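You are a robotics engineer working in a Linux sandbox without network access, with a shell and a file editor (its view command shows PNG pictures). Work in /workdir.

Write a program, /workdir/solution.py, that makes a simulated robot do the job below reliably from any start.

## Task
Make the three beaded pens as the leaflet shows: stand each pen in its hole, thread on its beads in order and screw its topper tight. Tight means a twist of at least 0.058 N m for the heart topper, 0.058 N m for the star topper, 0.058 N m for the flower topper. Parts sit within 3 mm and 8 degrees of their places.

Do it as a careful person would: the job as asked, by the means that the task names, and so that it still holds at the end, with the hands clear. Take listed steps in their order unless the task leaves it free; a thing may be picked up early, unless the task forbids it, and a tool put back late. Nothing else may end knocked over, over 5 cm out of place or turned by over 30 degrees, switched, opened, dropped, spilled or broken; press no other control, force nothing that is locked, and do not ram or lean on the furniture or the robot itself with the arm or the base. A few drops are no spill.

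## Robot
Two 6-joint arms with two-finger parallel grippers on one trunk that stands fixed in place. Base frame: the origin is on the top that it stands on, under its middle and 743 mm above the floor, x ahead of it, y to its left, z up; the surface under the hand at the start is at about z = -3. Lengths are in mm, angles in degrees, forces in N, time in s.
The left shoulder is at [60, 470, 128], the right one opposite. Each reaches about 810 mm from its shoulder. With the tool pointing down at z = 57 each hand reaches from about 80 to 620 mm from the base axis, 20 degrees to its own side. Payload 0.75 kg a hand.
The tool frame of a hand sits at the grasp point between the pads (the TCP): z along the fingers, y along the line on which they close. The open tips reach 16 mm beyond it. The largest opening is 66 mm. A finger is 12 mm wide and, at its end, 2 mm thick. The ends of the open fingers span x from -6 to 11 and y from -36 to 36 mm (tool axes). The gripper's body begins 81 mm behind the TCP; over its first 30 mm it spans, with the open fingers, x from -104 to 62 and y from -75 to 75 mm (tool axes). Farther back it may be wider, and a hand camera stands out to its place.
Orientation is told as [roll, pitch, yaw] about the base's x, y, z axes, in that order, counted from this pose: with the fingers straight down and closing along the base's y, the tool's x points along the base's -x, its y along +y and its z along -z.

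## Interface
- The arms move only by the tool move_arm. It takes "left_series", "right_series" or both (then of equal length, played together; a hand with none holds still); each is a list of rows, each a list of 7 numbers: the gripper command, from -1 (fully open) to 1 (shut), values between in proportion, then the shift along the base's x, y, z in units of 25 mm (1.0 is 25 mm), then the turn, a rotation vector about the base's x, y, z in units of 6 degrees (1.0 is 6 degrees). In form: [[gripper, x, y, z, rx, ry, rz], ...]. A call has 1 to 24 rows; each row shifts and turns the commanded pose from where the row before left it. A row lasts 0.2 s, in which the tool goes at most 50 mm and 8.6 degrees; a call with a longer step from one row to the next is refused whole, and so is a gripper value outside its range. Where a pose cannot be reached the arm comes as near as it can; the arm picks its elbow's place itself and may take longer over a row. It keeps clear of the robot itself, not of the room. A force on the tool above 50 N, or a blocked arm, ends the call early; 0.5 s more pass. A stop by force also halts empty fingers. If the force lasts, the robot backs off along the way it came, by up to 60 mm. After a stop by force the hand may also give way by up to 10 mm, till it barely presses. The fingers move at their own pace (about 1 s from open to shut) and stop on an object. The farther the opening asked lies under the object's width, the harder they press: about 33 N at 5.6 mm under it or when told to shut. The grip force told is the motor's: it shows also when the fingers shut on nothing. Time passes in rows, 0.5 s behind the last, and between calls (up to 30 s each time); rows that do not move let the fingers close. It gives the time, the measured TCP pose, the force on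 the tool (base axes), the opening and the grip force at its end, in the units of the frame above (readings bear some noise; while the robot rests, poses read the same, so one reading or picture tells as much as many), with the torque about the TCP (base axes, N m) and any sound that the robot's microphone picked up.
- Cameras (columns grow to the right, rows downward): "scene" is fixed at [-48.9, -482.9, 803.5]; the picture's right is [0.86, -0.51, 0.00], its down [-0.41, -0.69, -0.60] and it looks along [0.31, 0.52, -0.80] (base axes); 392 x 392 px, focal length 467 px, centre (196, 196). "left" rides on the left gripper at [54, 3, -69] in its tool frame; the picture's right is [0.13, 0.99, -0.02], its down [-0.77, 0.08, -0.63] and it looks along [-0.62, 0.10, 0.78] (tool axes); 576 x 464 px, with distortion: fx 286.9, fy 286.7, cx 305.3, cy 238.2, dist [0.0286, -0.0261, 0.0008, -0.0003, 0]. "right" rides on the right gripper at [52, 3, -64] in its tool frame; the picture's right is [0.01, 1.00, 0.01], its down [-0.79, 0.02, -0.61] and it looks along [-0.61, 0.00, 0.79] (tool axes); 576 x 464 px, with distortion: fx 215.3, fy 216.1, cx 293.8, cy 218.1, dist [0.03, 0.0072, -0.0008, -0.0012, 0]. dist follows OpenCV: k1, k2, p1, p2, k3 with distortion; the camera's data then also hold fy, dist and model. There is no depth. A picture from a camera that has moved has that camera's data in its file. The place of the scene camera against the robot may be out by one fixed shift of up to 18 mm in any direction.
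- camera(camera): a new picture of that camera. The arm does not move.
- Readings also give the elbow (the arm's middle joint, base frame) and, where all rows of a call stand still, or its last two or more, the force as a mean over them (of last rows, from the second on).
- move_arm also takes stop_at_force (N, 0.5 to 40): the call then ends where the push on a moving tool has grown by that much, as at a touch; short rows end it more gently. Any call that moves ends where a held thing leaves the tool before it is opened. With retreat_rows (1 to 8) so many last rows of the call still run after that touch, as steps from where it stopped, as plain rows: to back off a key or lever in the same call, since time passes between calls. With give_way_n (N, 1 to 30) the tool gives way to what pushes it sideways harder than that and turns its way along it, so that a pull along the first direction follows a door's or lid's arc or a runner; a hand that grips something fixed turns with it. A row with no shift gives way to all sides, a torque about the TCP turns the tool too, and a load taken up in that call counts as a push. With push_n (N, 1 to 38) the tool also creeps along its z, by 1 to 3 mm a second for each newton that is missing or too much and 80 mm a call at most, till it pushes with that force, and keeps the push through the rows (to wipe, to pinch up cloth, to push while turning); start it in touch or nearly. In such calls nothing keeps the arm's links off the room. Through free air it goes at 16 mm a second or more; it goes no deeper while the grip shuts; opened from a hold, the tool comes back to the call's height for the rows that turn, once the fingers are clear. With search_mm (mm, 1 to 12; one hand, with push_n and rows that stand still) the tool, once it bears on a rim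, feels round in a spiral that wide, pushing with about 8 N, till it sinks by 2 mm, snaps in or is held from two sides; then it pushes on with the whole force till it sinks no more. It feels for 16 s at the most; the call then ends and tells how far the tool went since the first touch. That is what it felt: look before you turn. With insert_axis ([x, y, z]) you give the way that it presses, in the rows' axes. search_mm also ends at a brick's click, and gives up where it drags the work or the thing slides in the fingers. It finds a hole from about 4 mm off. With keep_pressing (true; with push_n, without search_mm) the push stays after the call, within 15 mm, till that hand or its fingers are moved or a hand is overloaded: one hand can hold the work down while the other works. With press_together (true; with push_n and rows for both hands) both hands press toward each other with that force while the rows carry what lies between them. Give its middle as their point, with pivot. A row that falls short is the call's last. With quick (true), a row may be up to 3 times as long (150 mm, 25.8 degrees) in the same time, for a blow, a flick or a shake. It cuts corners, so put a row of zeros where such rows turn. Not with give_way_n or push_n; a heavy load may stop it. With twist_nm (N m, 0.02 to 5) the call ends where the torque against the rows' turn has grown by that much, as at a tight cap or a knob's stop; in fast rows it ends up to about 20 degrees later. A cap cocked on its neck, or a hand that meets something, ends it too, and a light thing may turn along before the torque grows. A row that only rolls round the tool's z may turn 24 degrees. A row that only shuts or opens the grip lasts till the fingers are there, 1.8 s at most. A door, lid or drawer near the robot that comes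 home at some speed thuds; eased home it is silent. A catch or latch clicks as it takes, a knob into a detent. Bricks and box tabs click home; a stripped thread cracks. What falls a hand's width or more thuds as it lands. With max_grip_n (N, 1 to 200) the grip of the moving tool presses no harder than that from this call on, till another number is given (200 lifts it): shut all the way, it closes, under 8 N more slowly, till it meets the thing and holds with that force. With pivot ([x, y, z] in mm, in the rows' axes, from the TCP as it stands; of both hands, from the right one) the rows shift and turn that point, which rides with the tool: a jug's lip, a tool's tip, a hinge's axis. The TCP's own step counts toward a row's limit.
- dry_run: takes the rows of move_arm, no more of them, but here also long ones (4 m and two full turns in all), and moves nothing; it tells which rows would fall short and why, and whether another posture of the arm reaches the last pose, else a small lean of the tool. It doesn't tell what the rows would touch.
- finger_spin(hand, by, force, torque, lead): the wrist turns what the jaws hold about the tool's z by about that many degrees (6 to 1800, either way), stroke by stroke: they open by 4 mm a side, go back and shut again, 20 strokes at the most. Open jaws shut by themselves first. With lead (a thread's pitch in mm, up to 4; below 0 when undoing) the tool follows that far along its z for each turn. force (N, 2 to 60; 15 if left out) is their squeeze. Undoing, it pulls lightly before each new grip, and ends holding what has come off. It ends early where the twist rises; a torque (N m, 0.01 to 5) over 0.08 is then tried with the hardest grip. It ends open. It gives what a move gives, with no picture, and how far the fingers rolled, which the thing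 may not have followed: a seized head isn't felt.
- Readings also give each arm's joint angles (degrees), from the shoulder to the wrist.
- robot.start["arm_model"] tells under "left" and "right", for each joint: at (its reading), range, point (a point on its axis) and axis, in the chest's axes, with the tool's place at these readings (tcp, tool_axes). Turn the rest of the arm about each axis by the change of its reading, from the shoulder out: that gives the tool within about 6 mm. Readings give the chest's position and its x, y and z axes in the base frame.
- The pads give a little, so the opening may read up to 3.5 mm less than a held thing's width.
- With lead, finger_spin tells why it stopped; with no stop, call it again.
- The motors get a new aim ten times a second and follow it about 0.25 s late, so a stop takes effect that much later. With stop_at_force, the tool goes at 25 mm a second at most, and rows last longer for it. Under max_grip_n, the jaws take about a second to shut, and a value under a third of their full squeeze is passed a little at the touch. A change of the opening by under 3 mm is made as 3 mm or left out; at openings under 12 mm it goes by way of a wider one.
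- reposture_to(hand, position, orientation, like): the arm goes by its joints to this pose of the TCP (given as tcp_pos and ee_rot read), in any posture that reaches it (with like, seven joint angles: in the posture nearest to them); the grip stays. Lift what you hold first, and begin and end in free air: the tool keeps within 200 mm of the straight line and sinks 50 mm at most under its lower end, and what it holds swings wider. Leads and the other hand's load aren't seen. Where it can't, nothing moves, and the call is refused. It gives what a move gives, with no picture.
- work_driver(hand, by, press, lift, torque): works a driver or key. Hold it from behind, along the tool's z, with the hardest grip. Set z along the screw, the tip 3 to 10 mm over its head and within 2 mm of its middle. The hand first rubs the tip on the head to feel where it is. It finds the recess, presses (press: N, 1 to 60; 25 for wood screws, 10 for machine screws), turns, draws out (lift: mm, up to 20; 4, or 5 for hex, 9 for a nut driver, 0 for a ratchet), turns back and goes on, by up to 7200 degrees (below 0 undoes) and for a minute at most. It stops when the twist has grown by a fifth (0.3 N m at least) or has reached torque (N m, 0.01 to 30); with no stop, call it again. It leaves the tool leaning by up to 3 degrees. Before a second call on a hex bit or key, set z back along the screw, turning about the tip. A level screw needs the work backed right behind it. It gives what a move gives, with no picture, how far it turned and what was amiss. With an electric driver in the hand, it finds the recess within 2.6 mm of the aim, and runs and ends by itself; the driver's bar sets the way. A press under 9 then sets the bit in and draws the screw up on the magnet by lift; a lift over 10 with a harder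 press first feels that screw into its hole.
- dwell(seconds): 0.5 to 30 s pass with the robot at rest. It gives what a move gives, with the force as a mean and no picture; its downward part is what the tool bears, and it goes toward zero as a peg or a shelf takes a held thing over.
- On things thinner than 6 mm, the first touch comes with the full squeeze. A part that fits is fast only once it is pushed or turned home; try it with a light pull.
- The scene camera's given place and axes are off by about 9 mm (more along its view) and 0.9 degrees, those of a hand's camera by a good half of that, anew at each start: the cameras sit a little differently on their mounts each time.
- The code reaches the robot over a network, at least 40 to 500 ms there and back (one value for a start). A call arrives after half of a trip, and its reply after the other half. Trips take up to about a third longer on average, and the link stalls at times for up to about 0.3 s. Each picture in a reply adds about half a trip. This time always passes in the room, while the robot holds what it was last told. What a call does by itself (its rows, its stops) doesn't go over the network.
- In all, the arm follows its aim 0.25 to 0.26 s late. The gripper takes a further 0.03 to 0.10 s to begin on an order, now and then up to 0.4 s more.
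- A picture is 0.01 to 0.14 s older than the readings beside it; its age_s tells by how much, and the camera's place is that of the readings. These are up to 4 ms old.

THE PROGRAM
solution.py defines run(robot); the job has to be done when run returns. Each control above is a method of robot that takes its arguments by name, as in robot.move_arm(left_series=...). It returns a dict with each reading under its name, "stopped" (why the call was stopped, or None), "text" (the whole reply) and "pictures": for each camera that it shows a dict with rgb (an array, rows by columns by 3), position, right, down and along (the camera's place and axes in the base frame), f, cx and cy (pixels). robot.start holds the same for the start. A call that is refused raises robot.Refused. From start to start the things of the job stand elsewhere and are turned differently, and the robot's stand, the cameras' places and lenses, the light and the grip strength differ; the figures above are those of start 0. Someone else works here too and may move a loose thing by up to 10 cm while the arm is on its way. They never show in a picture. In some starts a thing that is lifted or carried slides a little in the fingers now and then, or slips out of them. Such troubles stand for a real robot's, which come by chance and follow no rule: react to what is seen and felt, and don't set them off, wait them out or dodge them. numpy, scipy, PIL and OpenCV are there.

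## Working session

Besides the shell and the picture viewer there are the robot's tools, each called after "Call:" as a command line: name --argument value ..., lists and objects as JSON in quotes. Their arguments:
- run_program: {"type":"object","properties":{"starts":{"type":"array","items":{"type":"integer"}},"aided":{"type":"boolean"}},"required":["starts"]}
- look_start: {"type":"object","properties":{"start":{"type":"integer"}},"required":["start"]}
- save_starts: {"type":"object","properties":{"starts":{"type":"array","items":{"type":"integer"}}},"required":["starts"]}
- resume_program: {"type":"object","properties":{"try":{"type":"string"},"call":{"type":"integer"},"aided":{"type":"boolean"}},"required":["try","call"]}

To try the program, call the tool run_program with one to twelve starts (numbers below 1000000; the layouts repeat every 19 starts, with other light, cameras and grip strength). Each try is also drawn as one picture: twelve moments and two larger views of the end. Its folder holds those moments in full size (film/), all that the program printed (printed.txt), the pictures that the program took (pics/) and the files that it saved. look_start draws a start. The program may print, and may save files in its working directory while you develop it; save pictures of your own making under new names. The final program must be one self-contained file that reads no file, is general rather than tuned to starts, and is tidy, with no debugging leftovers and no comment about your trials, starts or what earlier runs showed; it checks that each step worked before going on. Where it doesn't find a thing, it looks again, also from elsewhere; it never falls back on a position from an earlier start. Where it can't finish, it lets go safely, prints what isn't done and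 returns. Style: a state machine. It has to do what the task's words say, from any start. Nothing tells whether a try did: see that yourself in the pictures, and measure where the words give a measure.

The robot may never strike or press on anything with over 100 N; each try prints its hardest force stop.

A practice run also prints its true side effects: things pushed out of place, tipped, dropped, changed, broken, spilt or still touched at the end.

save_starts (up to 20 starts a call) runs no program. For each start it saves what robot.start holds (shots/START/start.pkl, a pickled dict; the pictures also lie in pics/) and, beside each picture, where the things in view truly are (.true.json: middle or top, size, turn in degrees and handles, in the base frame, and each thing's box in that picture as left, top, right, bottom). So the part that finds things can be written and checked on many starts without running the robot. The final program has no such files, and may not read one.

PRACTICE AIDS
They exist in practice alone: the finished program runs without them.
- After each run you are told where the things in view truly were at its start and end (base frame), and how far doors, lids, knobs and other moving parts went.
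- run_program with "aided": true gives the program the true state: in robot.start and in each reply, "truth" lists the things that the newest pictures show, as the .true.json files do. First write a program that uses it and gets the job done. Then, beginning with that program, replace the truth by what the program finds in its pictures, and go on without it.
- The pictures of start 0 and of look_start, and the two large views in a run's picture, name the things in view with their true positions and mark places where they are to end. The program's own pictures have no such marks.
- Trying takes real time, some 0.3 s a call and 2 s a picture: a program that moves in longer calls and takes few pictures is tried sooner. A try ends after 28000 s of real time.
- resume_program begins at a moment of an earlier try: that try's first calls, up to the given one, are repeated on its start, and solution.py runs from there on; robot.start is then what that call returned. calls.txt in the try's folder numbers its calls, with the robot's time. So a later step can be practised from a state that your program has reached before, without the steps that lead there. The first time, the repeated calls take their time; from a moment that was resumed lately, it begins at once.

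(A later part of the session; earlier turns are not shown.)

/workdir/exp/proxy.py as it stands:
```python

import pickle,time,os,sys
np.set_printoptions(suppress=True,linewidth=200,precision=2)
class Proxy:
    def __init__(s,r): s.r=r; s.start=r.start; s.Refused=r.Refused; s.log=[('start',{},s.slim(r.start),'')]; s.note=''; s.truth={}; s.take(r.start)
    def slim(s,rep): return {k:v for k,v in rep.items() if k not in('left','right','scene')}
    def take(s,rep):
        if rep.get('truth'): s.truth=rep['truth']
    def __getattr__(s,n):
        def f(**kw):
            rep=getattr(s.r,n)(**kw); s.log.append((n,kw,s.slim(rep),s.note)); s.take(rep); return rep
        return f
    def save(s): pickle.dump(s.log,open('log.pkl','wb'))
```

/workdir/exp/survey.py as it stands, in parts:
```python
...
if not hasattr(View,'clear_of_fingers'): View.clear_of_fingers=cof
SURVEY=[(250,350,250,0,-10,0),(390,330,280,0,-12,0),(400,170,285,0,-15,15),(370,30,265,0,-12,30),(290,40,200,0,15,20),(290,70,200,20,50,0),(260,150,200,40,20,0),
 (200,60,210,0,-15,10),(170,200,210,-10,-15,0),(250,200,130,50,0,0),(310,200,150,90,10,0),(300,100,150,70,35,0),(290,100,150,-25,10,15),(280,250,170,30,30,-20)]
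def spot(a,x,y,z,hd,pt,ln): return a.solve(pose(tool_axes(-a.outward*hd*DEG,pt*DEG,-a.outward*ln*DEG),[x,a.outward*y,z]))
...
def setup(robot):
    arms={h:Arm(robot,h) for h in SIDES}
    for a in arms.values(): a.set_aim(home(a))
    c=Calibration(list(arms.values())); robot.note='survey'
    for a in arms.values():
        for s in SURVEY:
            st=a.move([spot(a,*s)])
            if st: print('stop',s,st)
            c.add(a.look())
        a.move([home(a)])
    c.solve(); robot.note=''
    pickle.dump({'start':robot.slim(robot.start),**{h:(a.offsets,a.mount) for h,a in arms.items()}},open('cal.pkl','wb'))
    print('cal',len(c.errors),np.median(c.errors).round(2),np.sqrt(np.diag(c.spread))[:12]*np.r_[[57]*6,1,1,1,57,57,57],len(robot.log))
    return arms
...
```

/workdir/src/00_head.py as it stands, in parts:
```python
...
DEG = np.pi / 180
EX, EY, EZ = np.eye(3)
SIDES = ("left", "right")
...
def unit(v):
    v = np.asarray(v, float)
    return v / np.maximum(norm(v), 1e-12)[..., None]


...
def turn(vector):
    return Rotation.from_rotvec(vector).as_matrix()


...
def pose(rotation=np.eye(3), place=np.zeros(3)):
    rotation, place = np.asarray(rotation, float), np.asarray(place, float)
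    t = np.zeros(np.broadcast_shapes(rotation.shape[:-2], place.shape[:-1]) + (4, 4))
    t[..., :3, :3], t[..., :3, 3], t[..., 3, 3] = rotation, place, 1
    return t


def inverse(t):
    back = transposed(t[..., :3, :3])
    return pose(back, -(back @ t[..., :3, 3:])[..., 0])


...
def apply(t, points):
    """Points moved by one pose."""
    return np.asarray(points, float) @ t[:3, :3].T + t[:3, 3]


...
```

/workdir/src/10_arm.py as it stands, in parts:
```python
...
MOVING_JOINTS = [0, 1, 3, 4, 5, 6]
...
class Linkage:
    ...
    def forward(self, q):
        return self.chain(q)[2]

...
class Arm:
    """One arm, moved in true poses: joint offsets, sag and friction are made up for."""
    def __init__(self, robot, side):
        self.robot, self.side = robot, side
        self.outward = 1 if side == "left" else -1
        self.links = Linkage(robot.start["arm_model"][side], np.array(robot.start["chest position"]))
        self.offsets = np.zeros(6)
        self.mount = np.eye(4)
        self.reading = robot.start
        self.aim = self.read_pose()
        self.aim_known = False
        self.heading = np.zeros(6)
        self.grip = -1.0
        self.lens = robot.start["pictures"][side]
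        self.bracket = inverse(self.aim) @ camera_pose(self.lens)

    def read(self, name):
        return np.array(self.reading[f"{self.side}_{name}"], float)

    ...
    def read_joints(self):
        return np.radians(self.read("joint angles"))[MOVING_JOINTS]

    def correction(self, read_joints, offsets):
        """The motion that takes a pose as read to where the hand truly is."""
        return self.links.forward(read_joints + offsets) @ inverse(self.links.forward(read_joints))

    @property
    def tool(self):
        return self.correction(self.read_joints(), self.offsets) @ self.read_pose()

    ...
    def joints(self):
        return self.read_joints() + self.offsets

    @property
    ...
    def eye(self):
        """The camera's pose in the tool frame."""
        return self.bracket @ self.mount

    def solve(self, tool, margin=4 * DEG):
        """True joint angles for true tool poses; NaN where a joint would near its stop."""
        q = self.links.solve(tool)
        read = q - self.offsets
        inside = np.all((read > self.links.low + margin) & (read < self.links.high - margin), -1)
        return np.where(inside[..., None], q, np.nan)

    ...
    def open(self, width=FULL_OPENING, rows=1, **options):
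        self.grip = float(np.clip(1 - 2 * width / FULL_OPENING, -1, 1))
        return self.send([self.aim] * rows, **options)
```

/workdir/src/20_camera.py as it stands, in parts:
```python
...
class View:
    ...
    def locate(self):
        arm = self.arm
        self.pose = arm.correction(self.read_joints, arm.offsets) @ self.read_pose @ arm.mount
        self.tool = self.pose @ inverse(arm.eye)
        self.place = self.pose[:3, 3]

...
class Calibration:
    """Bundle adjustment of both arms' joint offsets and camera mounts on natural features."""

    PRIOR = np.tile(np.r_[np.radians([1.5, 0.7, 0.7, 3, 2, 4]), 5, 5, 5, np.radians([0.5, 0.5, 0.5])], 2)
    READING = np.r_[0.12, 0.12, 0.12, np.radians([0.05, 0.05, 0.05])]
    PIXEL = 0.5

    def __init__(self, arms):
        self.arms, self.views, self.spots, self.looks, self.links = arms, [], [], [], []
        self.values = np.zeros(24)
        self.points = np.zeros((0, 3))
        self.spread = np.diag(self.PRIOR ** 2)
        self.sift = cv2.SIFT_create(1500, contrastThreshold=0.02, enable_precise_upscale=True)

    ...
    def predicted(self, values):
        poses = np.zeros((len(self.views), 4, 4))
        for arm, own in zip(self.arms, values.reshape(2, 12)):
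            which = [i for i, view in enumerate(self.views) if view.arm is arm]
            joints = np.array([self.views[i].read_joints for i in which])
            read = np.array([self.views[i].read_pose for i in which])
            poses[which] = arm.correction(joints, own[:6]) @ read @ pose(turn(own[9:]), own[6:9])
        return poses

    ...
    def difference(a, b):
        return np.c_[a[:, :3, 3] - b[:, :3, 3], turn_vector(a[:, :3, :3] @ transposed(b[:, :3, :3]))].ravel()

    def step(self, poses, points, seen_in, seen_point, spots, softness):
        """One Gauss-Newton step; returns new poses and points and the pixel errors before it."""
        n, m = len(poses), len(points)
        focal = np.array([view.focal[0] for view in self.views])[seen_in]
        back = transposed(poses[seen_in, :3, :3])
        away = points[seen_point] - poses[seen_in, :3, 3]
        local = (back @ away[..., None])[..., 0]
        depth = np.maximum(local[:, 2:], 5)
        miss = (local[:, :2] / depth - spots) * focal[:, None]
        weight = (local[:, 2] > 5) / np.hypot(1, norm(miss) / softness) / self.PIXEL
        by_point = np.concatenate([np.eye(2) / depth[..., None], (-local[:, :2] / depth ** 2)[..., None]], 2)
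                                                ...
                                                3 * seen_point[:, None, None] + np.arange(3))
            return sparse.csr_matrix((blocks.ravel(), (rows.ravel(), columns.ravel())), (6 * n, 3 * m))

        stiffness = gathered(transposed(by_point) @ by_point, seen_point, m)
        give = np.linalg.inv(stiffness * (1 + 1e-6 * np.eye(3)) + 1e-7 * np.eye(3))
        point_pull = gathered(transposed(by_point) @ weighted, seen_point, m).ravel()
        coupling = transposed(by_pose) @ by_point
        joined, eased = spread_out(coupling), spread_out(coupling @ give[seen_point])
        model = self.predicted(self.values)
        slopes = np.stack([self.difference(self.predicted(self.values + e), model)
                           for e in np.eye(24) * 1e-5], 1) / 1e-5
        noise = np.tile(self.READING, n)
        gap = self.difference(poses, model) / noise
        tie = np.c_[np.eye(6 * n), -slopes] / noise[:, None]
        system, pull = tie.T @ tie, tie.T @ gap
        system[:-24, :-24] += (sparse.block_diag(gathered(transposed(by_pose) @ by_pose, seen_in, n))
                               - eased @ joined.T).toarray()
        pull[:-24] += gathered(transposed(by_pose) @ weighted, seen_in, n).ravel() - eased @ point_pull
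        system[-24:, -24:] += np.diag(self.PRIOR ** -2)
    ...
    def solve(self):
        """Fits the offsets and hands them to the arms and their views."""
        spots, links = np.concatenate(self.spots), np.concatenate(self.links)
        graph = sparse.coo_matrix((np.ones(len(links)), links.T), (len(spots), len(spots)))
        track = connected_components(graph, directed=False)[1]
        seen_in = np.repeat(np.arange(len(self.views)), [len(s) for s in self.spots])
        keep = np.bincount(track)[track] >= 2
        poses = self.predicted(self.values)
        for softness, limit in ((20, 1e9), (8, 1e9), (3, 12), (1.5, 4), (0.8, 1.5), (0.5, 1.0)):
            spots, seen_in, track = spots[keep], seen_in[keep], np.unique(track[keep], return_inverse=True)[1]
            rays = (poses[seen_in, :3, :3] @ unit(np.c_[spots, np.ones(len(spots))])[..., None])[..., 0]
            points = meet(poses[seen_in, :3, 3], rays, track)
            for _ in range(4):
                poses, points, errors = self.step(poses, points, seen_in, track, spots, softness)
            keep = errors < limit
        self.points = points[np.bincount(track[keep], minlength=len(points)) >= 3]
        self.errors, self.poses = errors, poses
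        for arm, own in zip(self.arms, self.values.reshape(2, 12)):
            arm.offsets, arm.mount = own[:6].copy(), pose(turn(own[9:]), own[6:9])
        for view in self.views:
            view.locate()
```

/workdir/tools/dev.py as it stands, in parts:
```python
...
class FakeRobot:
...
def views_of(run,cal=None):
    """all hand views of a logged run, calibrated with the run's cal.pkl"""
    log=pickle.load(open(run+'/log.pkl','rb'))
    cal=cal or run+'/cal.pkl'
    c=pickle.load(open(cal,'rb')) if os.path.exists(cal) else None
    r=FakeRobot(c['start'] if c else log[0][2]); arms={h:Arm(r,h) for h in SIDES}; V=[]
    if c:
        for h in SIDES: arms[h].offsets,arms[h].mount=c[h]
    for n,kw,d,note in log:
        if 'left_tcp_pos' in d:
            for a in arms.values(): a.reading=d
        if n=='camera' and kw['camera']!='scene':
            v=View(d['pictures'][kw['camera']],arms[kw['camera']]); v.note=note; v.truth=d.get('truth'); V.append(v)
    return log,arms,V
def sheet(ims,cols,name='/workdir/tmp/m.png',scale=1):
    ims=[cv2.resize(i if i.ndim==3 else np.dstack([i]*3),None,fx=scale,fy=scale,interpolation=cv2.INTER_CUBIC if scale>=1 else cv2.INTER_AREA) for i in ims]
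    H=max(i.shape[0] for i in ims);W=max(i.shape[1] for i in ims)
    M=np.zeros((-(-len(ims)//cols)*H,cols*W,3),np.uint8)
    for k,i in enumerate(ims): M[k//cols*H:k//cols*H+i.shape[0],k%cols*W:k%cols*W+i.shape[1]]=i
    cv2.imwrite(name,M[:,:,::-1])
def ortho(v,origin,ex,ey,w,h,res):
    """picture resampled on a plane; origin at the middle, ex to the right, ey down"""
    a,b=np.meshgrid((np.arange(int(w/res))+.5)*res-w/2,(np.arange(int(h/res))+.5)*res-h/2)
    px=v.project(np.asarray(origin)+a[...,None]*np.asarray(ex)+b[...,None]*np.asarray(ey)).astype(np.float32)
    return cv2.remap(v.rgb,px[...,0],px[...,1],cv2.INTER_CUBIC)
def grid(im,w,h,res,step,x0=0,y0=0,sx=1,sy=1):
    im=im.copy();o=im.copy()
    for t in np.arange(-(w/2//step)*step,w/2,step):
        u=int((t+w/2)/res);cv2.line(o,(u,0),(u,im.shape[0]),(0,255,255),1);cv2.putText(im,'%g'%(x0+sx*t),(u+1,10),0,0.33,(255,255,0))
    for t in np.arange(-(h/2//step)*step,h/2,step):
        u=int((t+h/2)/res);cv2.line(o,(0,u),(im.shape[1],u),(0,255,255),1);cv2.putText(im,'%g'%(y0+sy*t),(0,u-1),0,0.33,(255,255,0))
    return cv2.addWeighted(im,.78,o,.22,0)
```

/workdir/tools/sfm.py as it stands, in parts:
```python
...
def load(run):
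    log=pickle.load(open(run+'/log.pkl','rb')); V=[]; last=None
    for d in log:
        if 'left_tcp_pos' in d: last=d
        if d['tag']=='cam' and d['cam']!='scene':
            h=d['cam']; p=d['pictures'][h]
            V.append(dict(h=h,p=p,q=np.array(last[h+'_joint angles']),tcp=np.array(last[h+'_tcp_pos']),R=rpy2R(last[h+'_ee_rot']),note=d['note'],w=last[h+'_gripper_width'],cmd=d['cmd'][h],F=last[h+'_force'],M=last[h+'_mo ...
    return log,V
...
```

View /workdir/tmp/m.png

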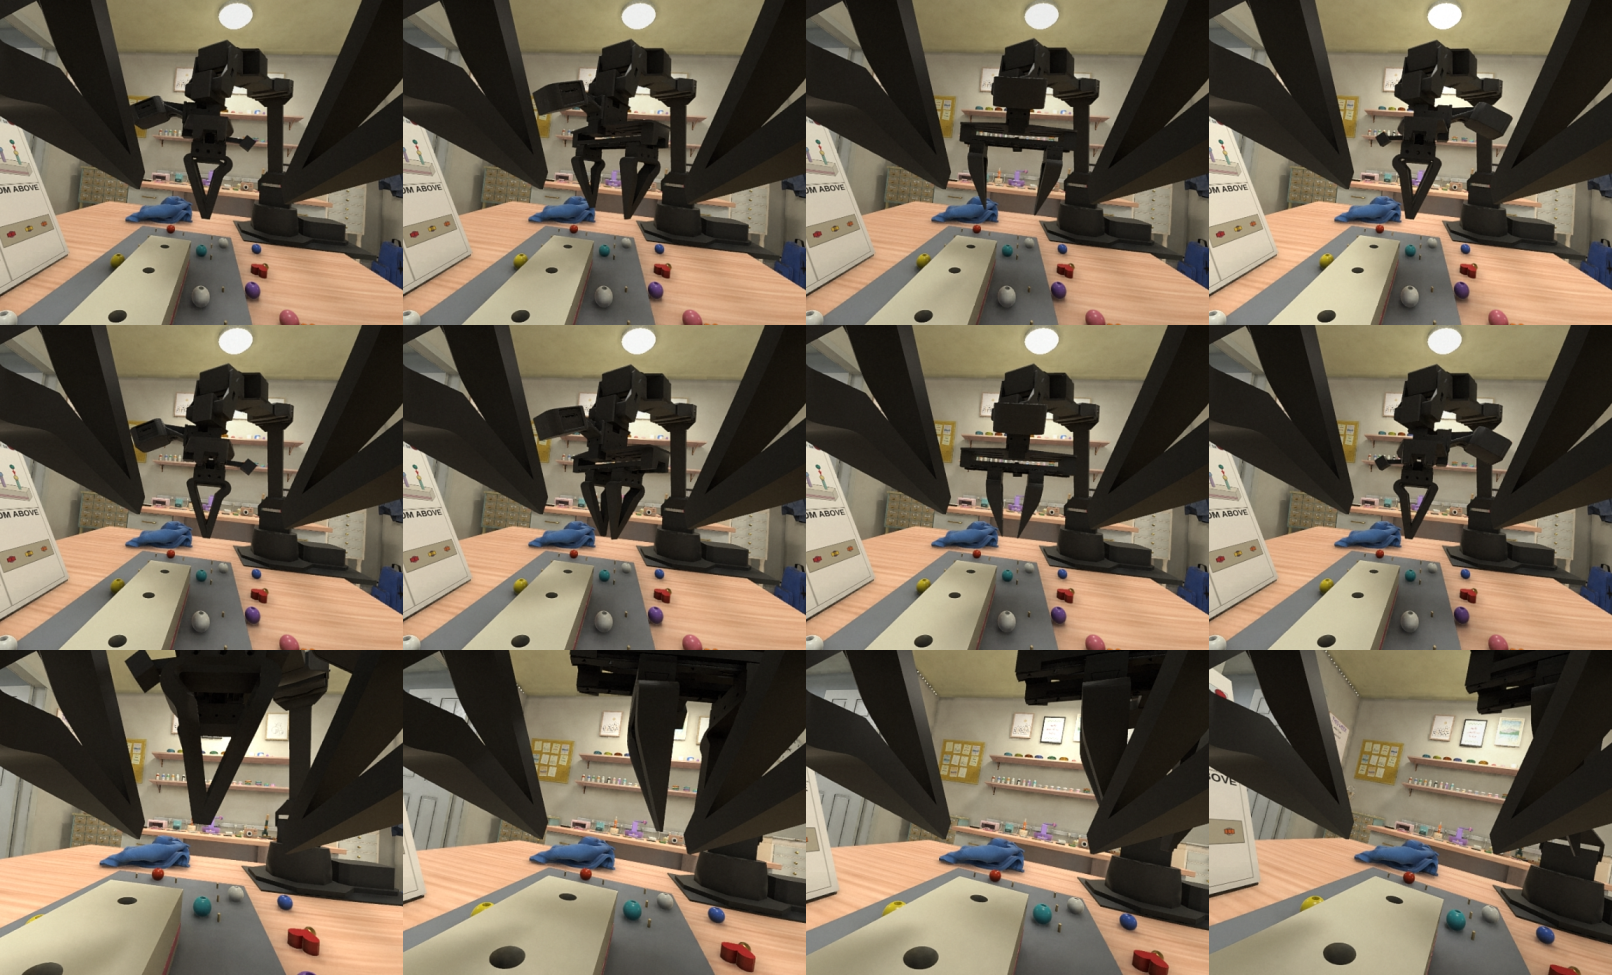

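View /workdir/tmp/m2.png

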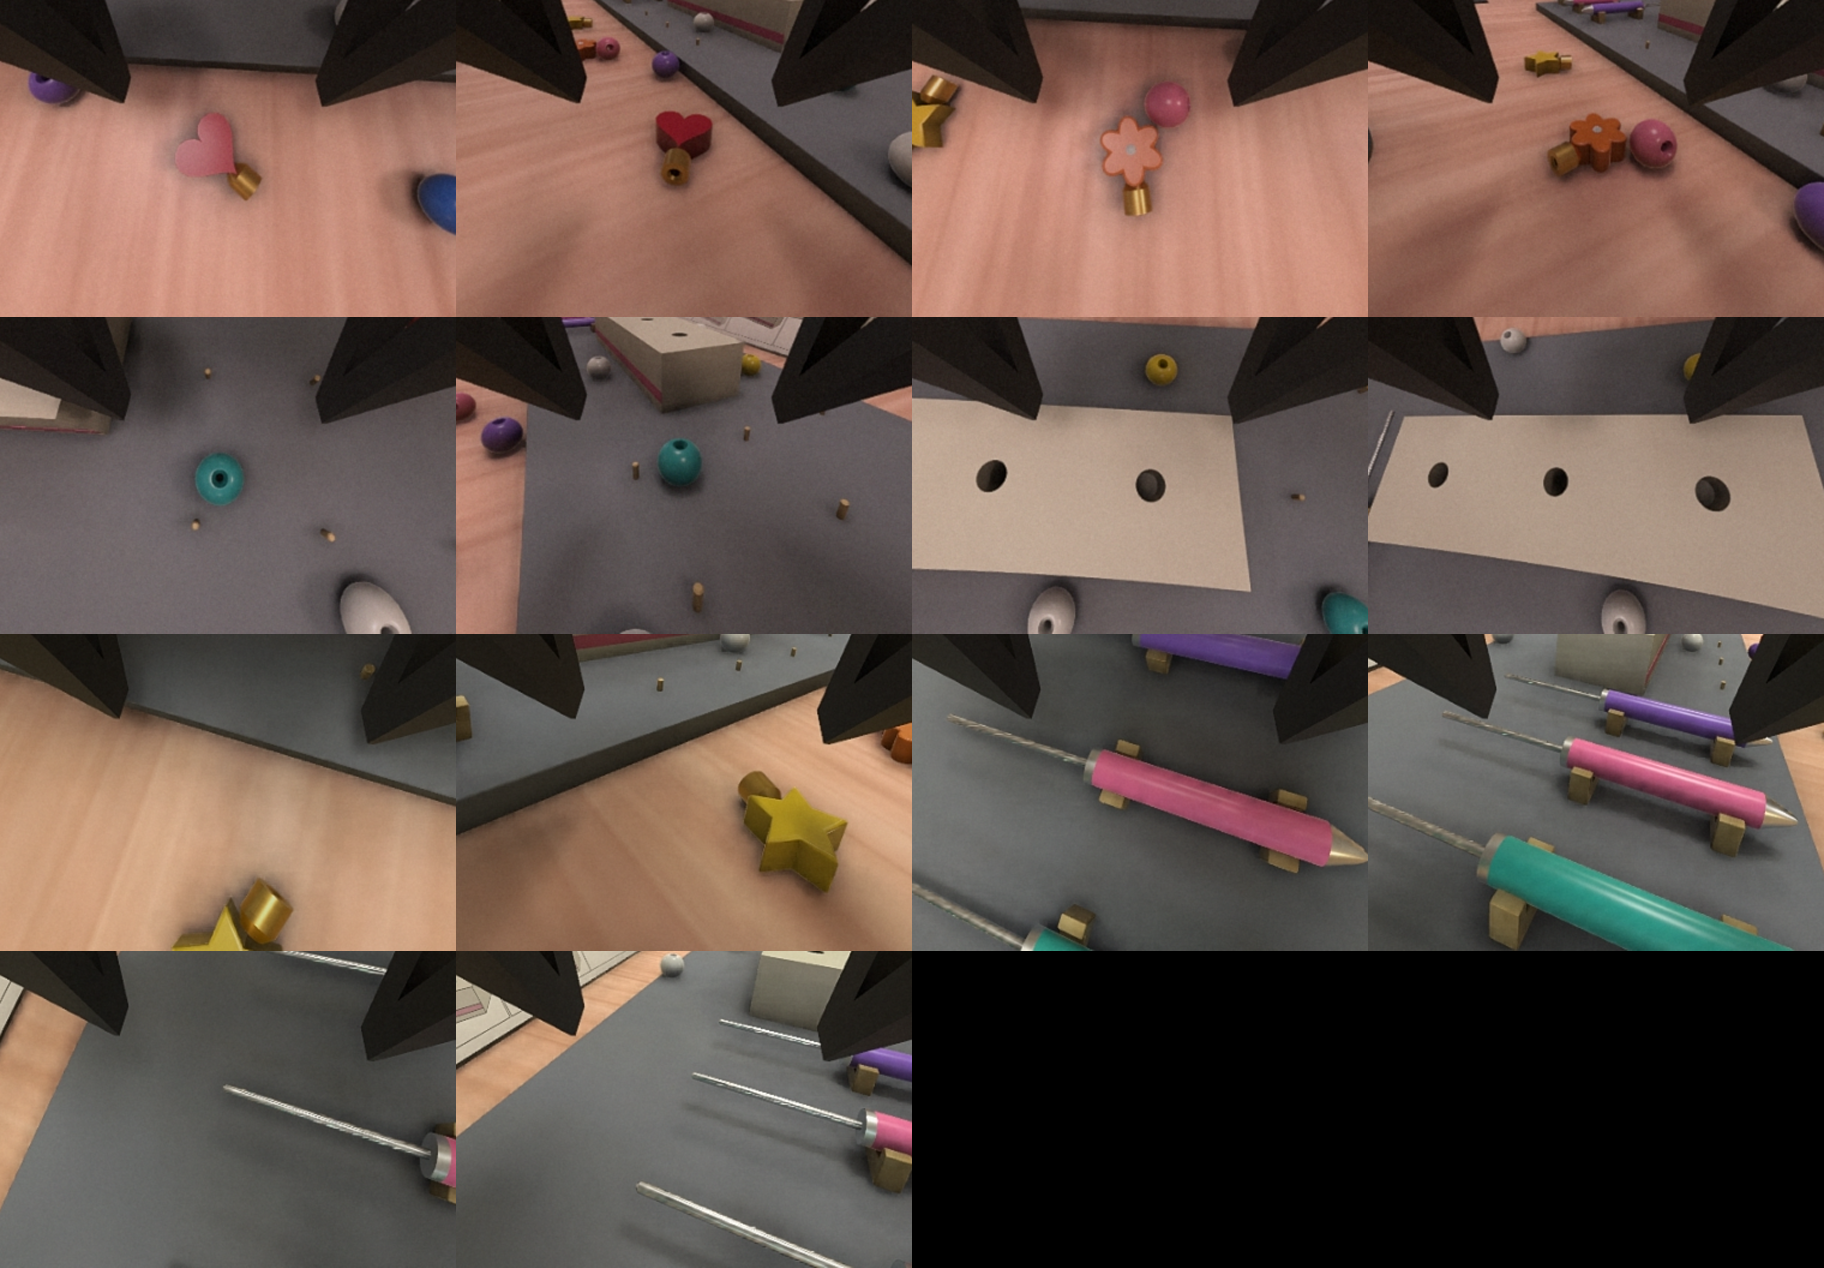

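```bash
cd /workdir && cat > /tmp/a.py <<'EOF'
exec(open('/workdir/tools/dev.py').read())
log,arms,V=views_of('runs/009_start0')
W=[v for v in V if v.note!='survey']
def gam(i): return (255*(i/255.)**0.55).astype(np.uint8)
ims=[]
for k,ax,o in ((4,0,[0,0,-90]),(2,1,[0,0,-90])):
    v=W[k];T=v.note[1]
    ims.append(grid(gam(ortho(v,apply(T,o),T[:3,ax],T[:3,2],280,280,.5)),280,280,.5,20,0,-90))
v=W[8];T=v.note[1];print(v.note[2])
ims.append(grid(gam(ortho(v,apply(T,[0,-11,-25]),T[:3,0],T[:3,2],100,100,.18)),100,100,.18,5,0,-25))
sheet(ims,3)
ims=[]
v=W[12+9+2]
ims.append(grid(ortho(v,[311,182,25],[.9994,-.035,0],[-.035,-.9994,0],170,30,.1),170,30,.1,5))
v=W[12+9+3]
ims.append(grid(ortho(v,[311,182,25],[.9994,-.035,0],unit(np.cross([.9994,-.035,0],v.place-[311,182,25])),170,30,.1),170,30,.1,5))
row=[grid(ortho(W[k],o,EX,-EY,42.5,42.5,.1),42.5,42.5,.1,5) for k,o in((12,[165,-197,10]),(14,[144,-48,10]),(16,[275,-204,25]),(18,[329,-102,54]))]
sheet([np.vstack(ims+[np.hstack(row)])],1,'tmp/m2.png')
print(arms['right'].eye,arms['right'].bracket[:3,3])
EOF
python3 /tmp/a.py
```

```text
19.4
[[  0.01  -0.8   -0.61  47.82]
 [  1.     0.02   0.     1.32]
 [  0.01  -0.61   0.8  -62.36]
 [  0.     0.     0.     1.  ]] [ 53.48   1.85 -64.96]
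```

View /workdir/tmp/m.png

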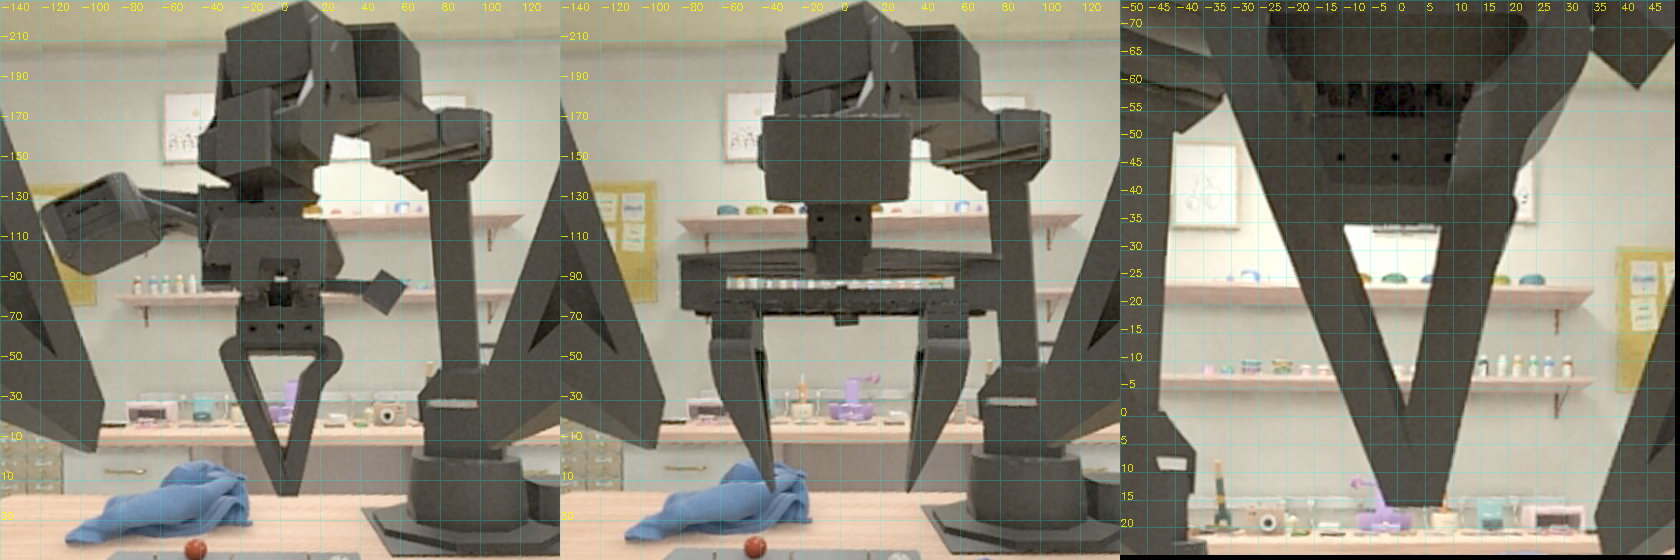

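View /workdir/tmp/m2.png

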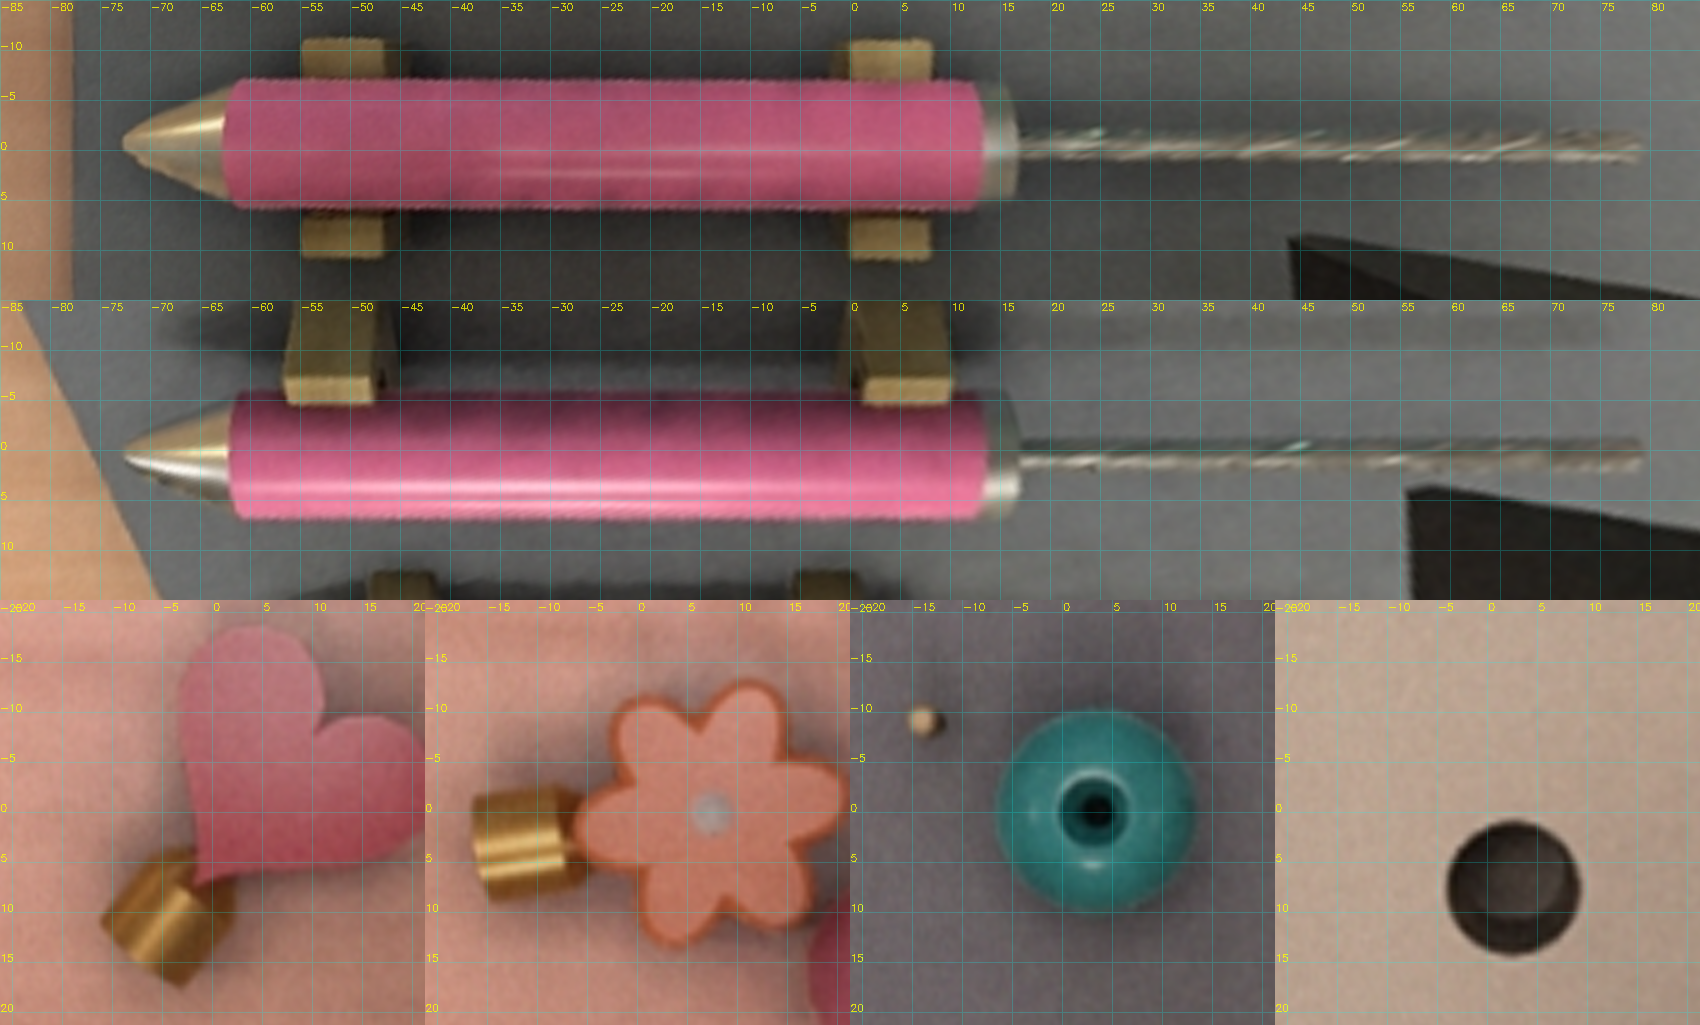

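```bash
cd /workdir
cat > /tmp/a.py <<'EOF'
exec(open('/workdir/tools/dev.py').read())
sys.path.insert(0,'/workdir/tools')
for run in sys.argv[1:]:
    V,X,st=pickle.load(open(run+'/sfm.pkl','rb')); r=FakeRobot(st); arms=[Arm(r,h) for h in SIDES]
    D=[]
    for a in arms:
        W=[v for v in V if v['h']==a.side and v['n']>100]
        D.append((np.radians([v['q'] for v in W])[:,MOVING_JOINTS],np.array([pose(v['Rc'],v['C']) for v in W]),np.array([pose(v['Rs'],v['Cs']) for v in W])))
    import copy
    for mode in range(4):
        def res(x,full=False):
            out=[]
            for a,(q,rd,S),y in zip(arms,D,x[7:].reshape(2,-1)):
                l=copy.copy(a.links)
                if mode>2: l.upper+=y[17];l.fore+=y[18]
                B=pose(turn(np.r_[y[15:17],0]*DEG*(mode>1)),y[12:15]*(mode>0))
                M=B@l.forward(q+y[:6]*DEG)@inverse(a.links.forward(q))@rd@pose(turn(y[9:12]*DEG),y[6:9])
                S2=S.copy();S2[:,:3,3]*=1+x[6]/100;S2=pose(turn(x[:3]*DEG),x[3:6])@S2
                out.append(Calibration.difference(S2,M).reshape(-1,6)/[.2,.2,.2,.05*DEG,.05*DEG,.05*DEG])
            out=np.vstack(out)
            return out if full else np.r_[out.ravel(),x/10]
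        s=least_squares(res,np.zeros(7+38),loss='soft_l1');y=s.x[7:].reshape(2,-1)
        print(run,mode,round(s.cost),res(s.x,True).std(0)*[.2,.2,.2,.05,.05,.05],'base diff',y[0,12:17]-y[1,12:17],y[:,17:].ravel())
EOF
python3 /tmp/a.py runs/005_start0 runs/005_start3 runs/005_start10
```

```text
runs/005_start0 0 221 [0.31 0.27 0.38 0.06 0.06 0.04] base diff [-0.  0. -0. -0. -0.] [-0. -0.  0.  0.]
runs/005_start0 1 185 [0.26 0.22 0.35 0.06 0.06 0.04] base diff [ 0.05 -2.42 -1.09 -0.   -0.  ] [0. 0. 0. 0.]
runs/005_start0 2 114 [0.24 0.19 0.28 0.03 0.04 0.03] base diff [ 0.45 -2.03 -1.76  0.31  0.4 ] [-0. -0.  0.  0.]
runs/005_start0 3 112 [0.23 0.19 0.27 0.03 0.04 0.03] base diff [  0.74 -13.    -1.17   0.33   0.4 ] [-3.68 -3.36 -3.93 -3.53]
runs/005_start3 0 271 [0.44 0.31 0.45 0.05 0.05 0.03] base diff [-0.  0. -0.  0.  0.] [0. 0. 0. 0.]
runs/005_start3 1 185 [0.27 0.25 0.3  0.05 0.05 0.03] base diff [ 1.66  3.56 -1.34  0.    0.  ] [-0.  0.  0.  0.]
runs/005_start3 2 119 [0.22 0.24 0.2  0.03 0.03 0.03] base diff [ 0.42  3.4  -0.59 -0.16 -0.42] [0. 0. 0. 0.]
runs/005_start3 3 117 [0.22 0.23 0.19 0.03 0.03 0.03] base diff [  0.53 -14.54  -0.22  -0.17  -0.43] [-5.69 -5.94 -5.77 -5.58]
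runs/005_start10 0 200 [0.41 0.26 0.37 0.05 0.06 0.03] base diff [-0. -0.  0. -0.  0.] [0. 0. 0. 0.]
runs/005_start10 1 171 [0.35 0.25 0.32 0.05 0.06 0.03] base diff [ 0.05 -2.52 -0.5   0.   -0.  ] [ 0. -0.  0.  0.]
runs/005_start10 2 126 [0.31 0.23 0.25 0.03 0.04 0.03] base diff [-0.13 -2.26 -1.26  0.21  0.38] [-0. -0.  0.  0.]
runs/005_start10 3 123 [0.31 0.21 0.24 0.03 0.04 0.03] base diff [ -0.27 -16.69  -1.57   0.23   0.37] [-4.89 -4.83 -5.   -4.28]
```

```bash
cd /workdir && python3 - <<'EOF'
s=open('src/20_camera.py').read()
s=s.replace("""    PRIOR = np.tile(np.r_[np.radians([1.5, 0.7, 0.7, 3, 2, 4]), 5, 5, 5, np.radians([0.5, 0.5, 0.5])], 2)
""","""    PRIOR = np.tile(np.r_[np.radians([1.5, 0.5, 0.7, 3, 2, 4]),             # joint offsets
                          [5] * 3, [0.5 * DEG] * 3,                         # camera on the hand
                          [2] * 3, [0.3 * DEG] * 3], 2)                     # arm on the table
""")
s=s.replace("self.values = np.zeros(24)","self.values = np.zeros(len(self.PRIOR))")
s=s.replace("""        poses = np.zeros((len(self.views), 4, 4))
        for arm, own in zip(self.arms, values.reshape(2, 12)):
""","""        \"\"\"Hands a set of values to the arms and returns the views' poses under them.\"\"\"
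        poses = np.zeros((len(self.views), 4, 4))
        for arm, own in zip(self.arms, values.reshape(2, -1)):
            pivot = pose(place=arm.links.shoulder)
            arm.offsets, arm.mount = own[:6].copy(), pose(turn(own[9:12]), own[6:9])
            arm.base = pivot @ pose(turn(own[15:]), own[12:15]) @ inverse(pivot)
""")
s=s.replace("poses[which] = arm.correction(joints, own[:6]) @ read @ pose(turn(own[9:]), own[6:9])","poses[which] = arm.correction(joints) @ read @ arm.mount")
s=s.replace("arm.correction(self.read_joints, arm.offsets)","arm.correction(self.read_joints)")
s=s.replace("n, m = len(poses), len(points)","n, m, k = len(poses), len(points), len(self.values)")
s=s.replace("np.eye(24)","np.eye(k)").replace("-24","-k")
s=s.replace("""        for arm, own in zip(self.arms, self.values.reshape(2, 12)):
            arm.offsets, arm.mount = own[:6].copy(), pose(turn(own[9:]), own[6:9])
""","""        self.predicted(self.values)
""")
open('src/20_camera.py','w').write(s)
s=open('src/10_arm.py').read()
s=s.replace("""        self.mount = np.eye(4)
""","""        self.mount, self.base = np.eye(4), np.eye(4)
""")
s=s.replace("""    def correction(self, read_joints, offsets):""","""    def correction(self, read_joints):""")
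s=s.replace("""        return self.links.forward(read_joints + offsets) @ inverse(self.links.forward(read_joints))
""","""        return self.forward(read_joints + self.offsets) @ inverse(self.links.forward(read_joints))

    def forward(self, q):
        return self.base @ self.links.forward(q)
""")
s=s.replace("self.correction(self.read_joints(), self.offsets)","self.correction(self.read_joints())")
s=s.replace("""        return self.read_joints() + self.offsets
""","""        coarse, fine = self.read_joints() + self.offsets, self.solve(self.tool, -np.pi)
        return fine if np.all(np.abs(fine - coarse) < 0.5 * DEG) else coarse
""")
s=s.replace("q = self.links.solve(tool)\n","q = self.links.solve(inverse(self.base) @ tool)\n")
open('src/10_arm.py','w').write(s)
s=open('exp/survey.py').read()
s=s.replace("(a.offsets,a.mount)","(a.offsets,a.mount,a.base)")
s=s.replace("(390,330,280,0,-12,0),(400,170,285,0,-15,15),(370,30,265,0,-12,30)","(390,330,280,0,-3,0),(400,170,285,0,-5,15),(370,30,265,0,-3,30)").replace("(170,200,210,-10,-15,0)","(150,220,210,-10,-18,0)").replace("(290,100,150,-25,10,15)","(330,50,140,5,30,10),(290,100,150,-25,10,15)")
s=s.replace("    print('cal',","    if 0: print('cal',")
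open('exp/survey.py','w').write(s)
s=open('tools/dev.py').read()
s=s.replace("arms[h].offsets,arms[h].mount=c[h]","arms[h].offsets,arms[h].mount,arms[h].base=(c[h]+(np.eye(4),))[:3]")
open('tools/dev.py','w').write(s)
EOF
cat > exp/e5.py <<'EOF'
def main(robot):
    arms=setup(robot); robot.camera(camera='scene')
EOF
cat src/*.py exp/proxy.py exp/survey.py exp/e5.py > solution.py
```

```text
(no output)
```

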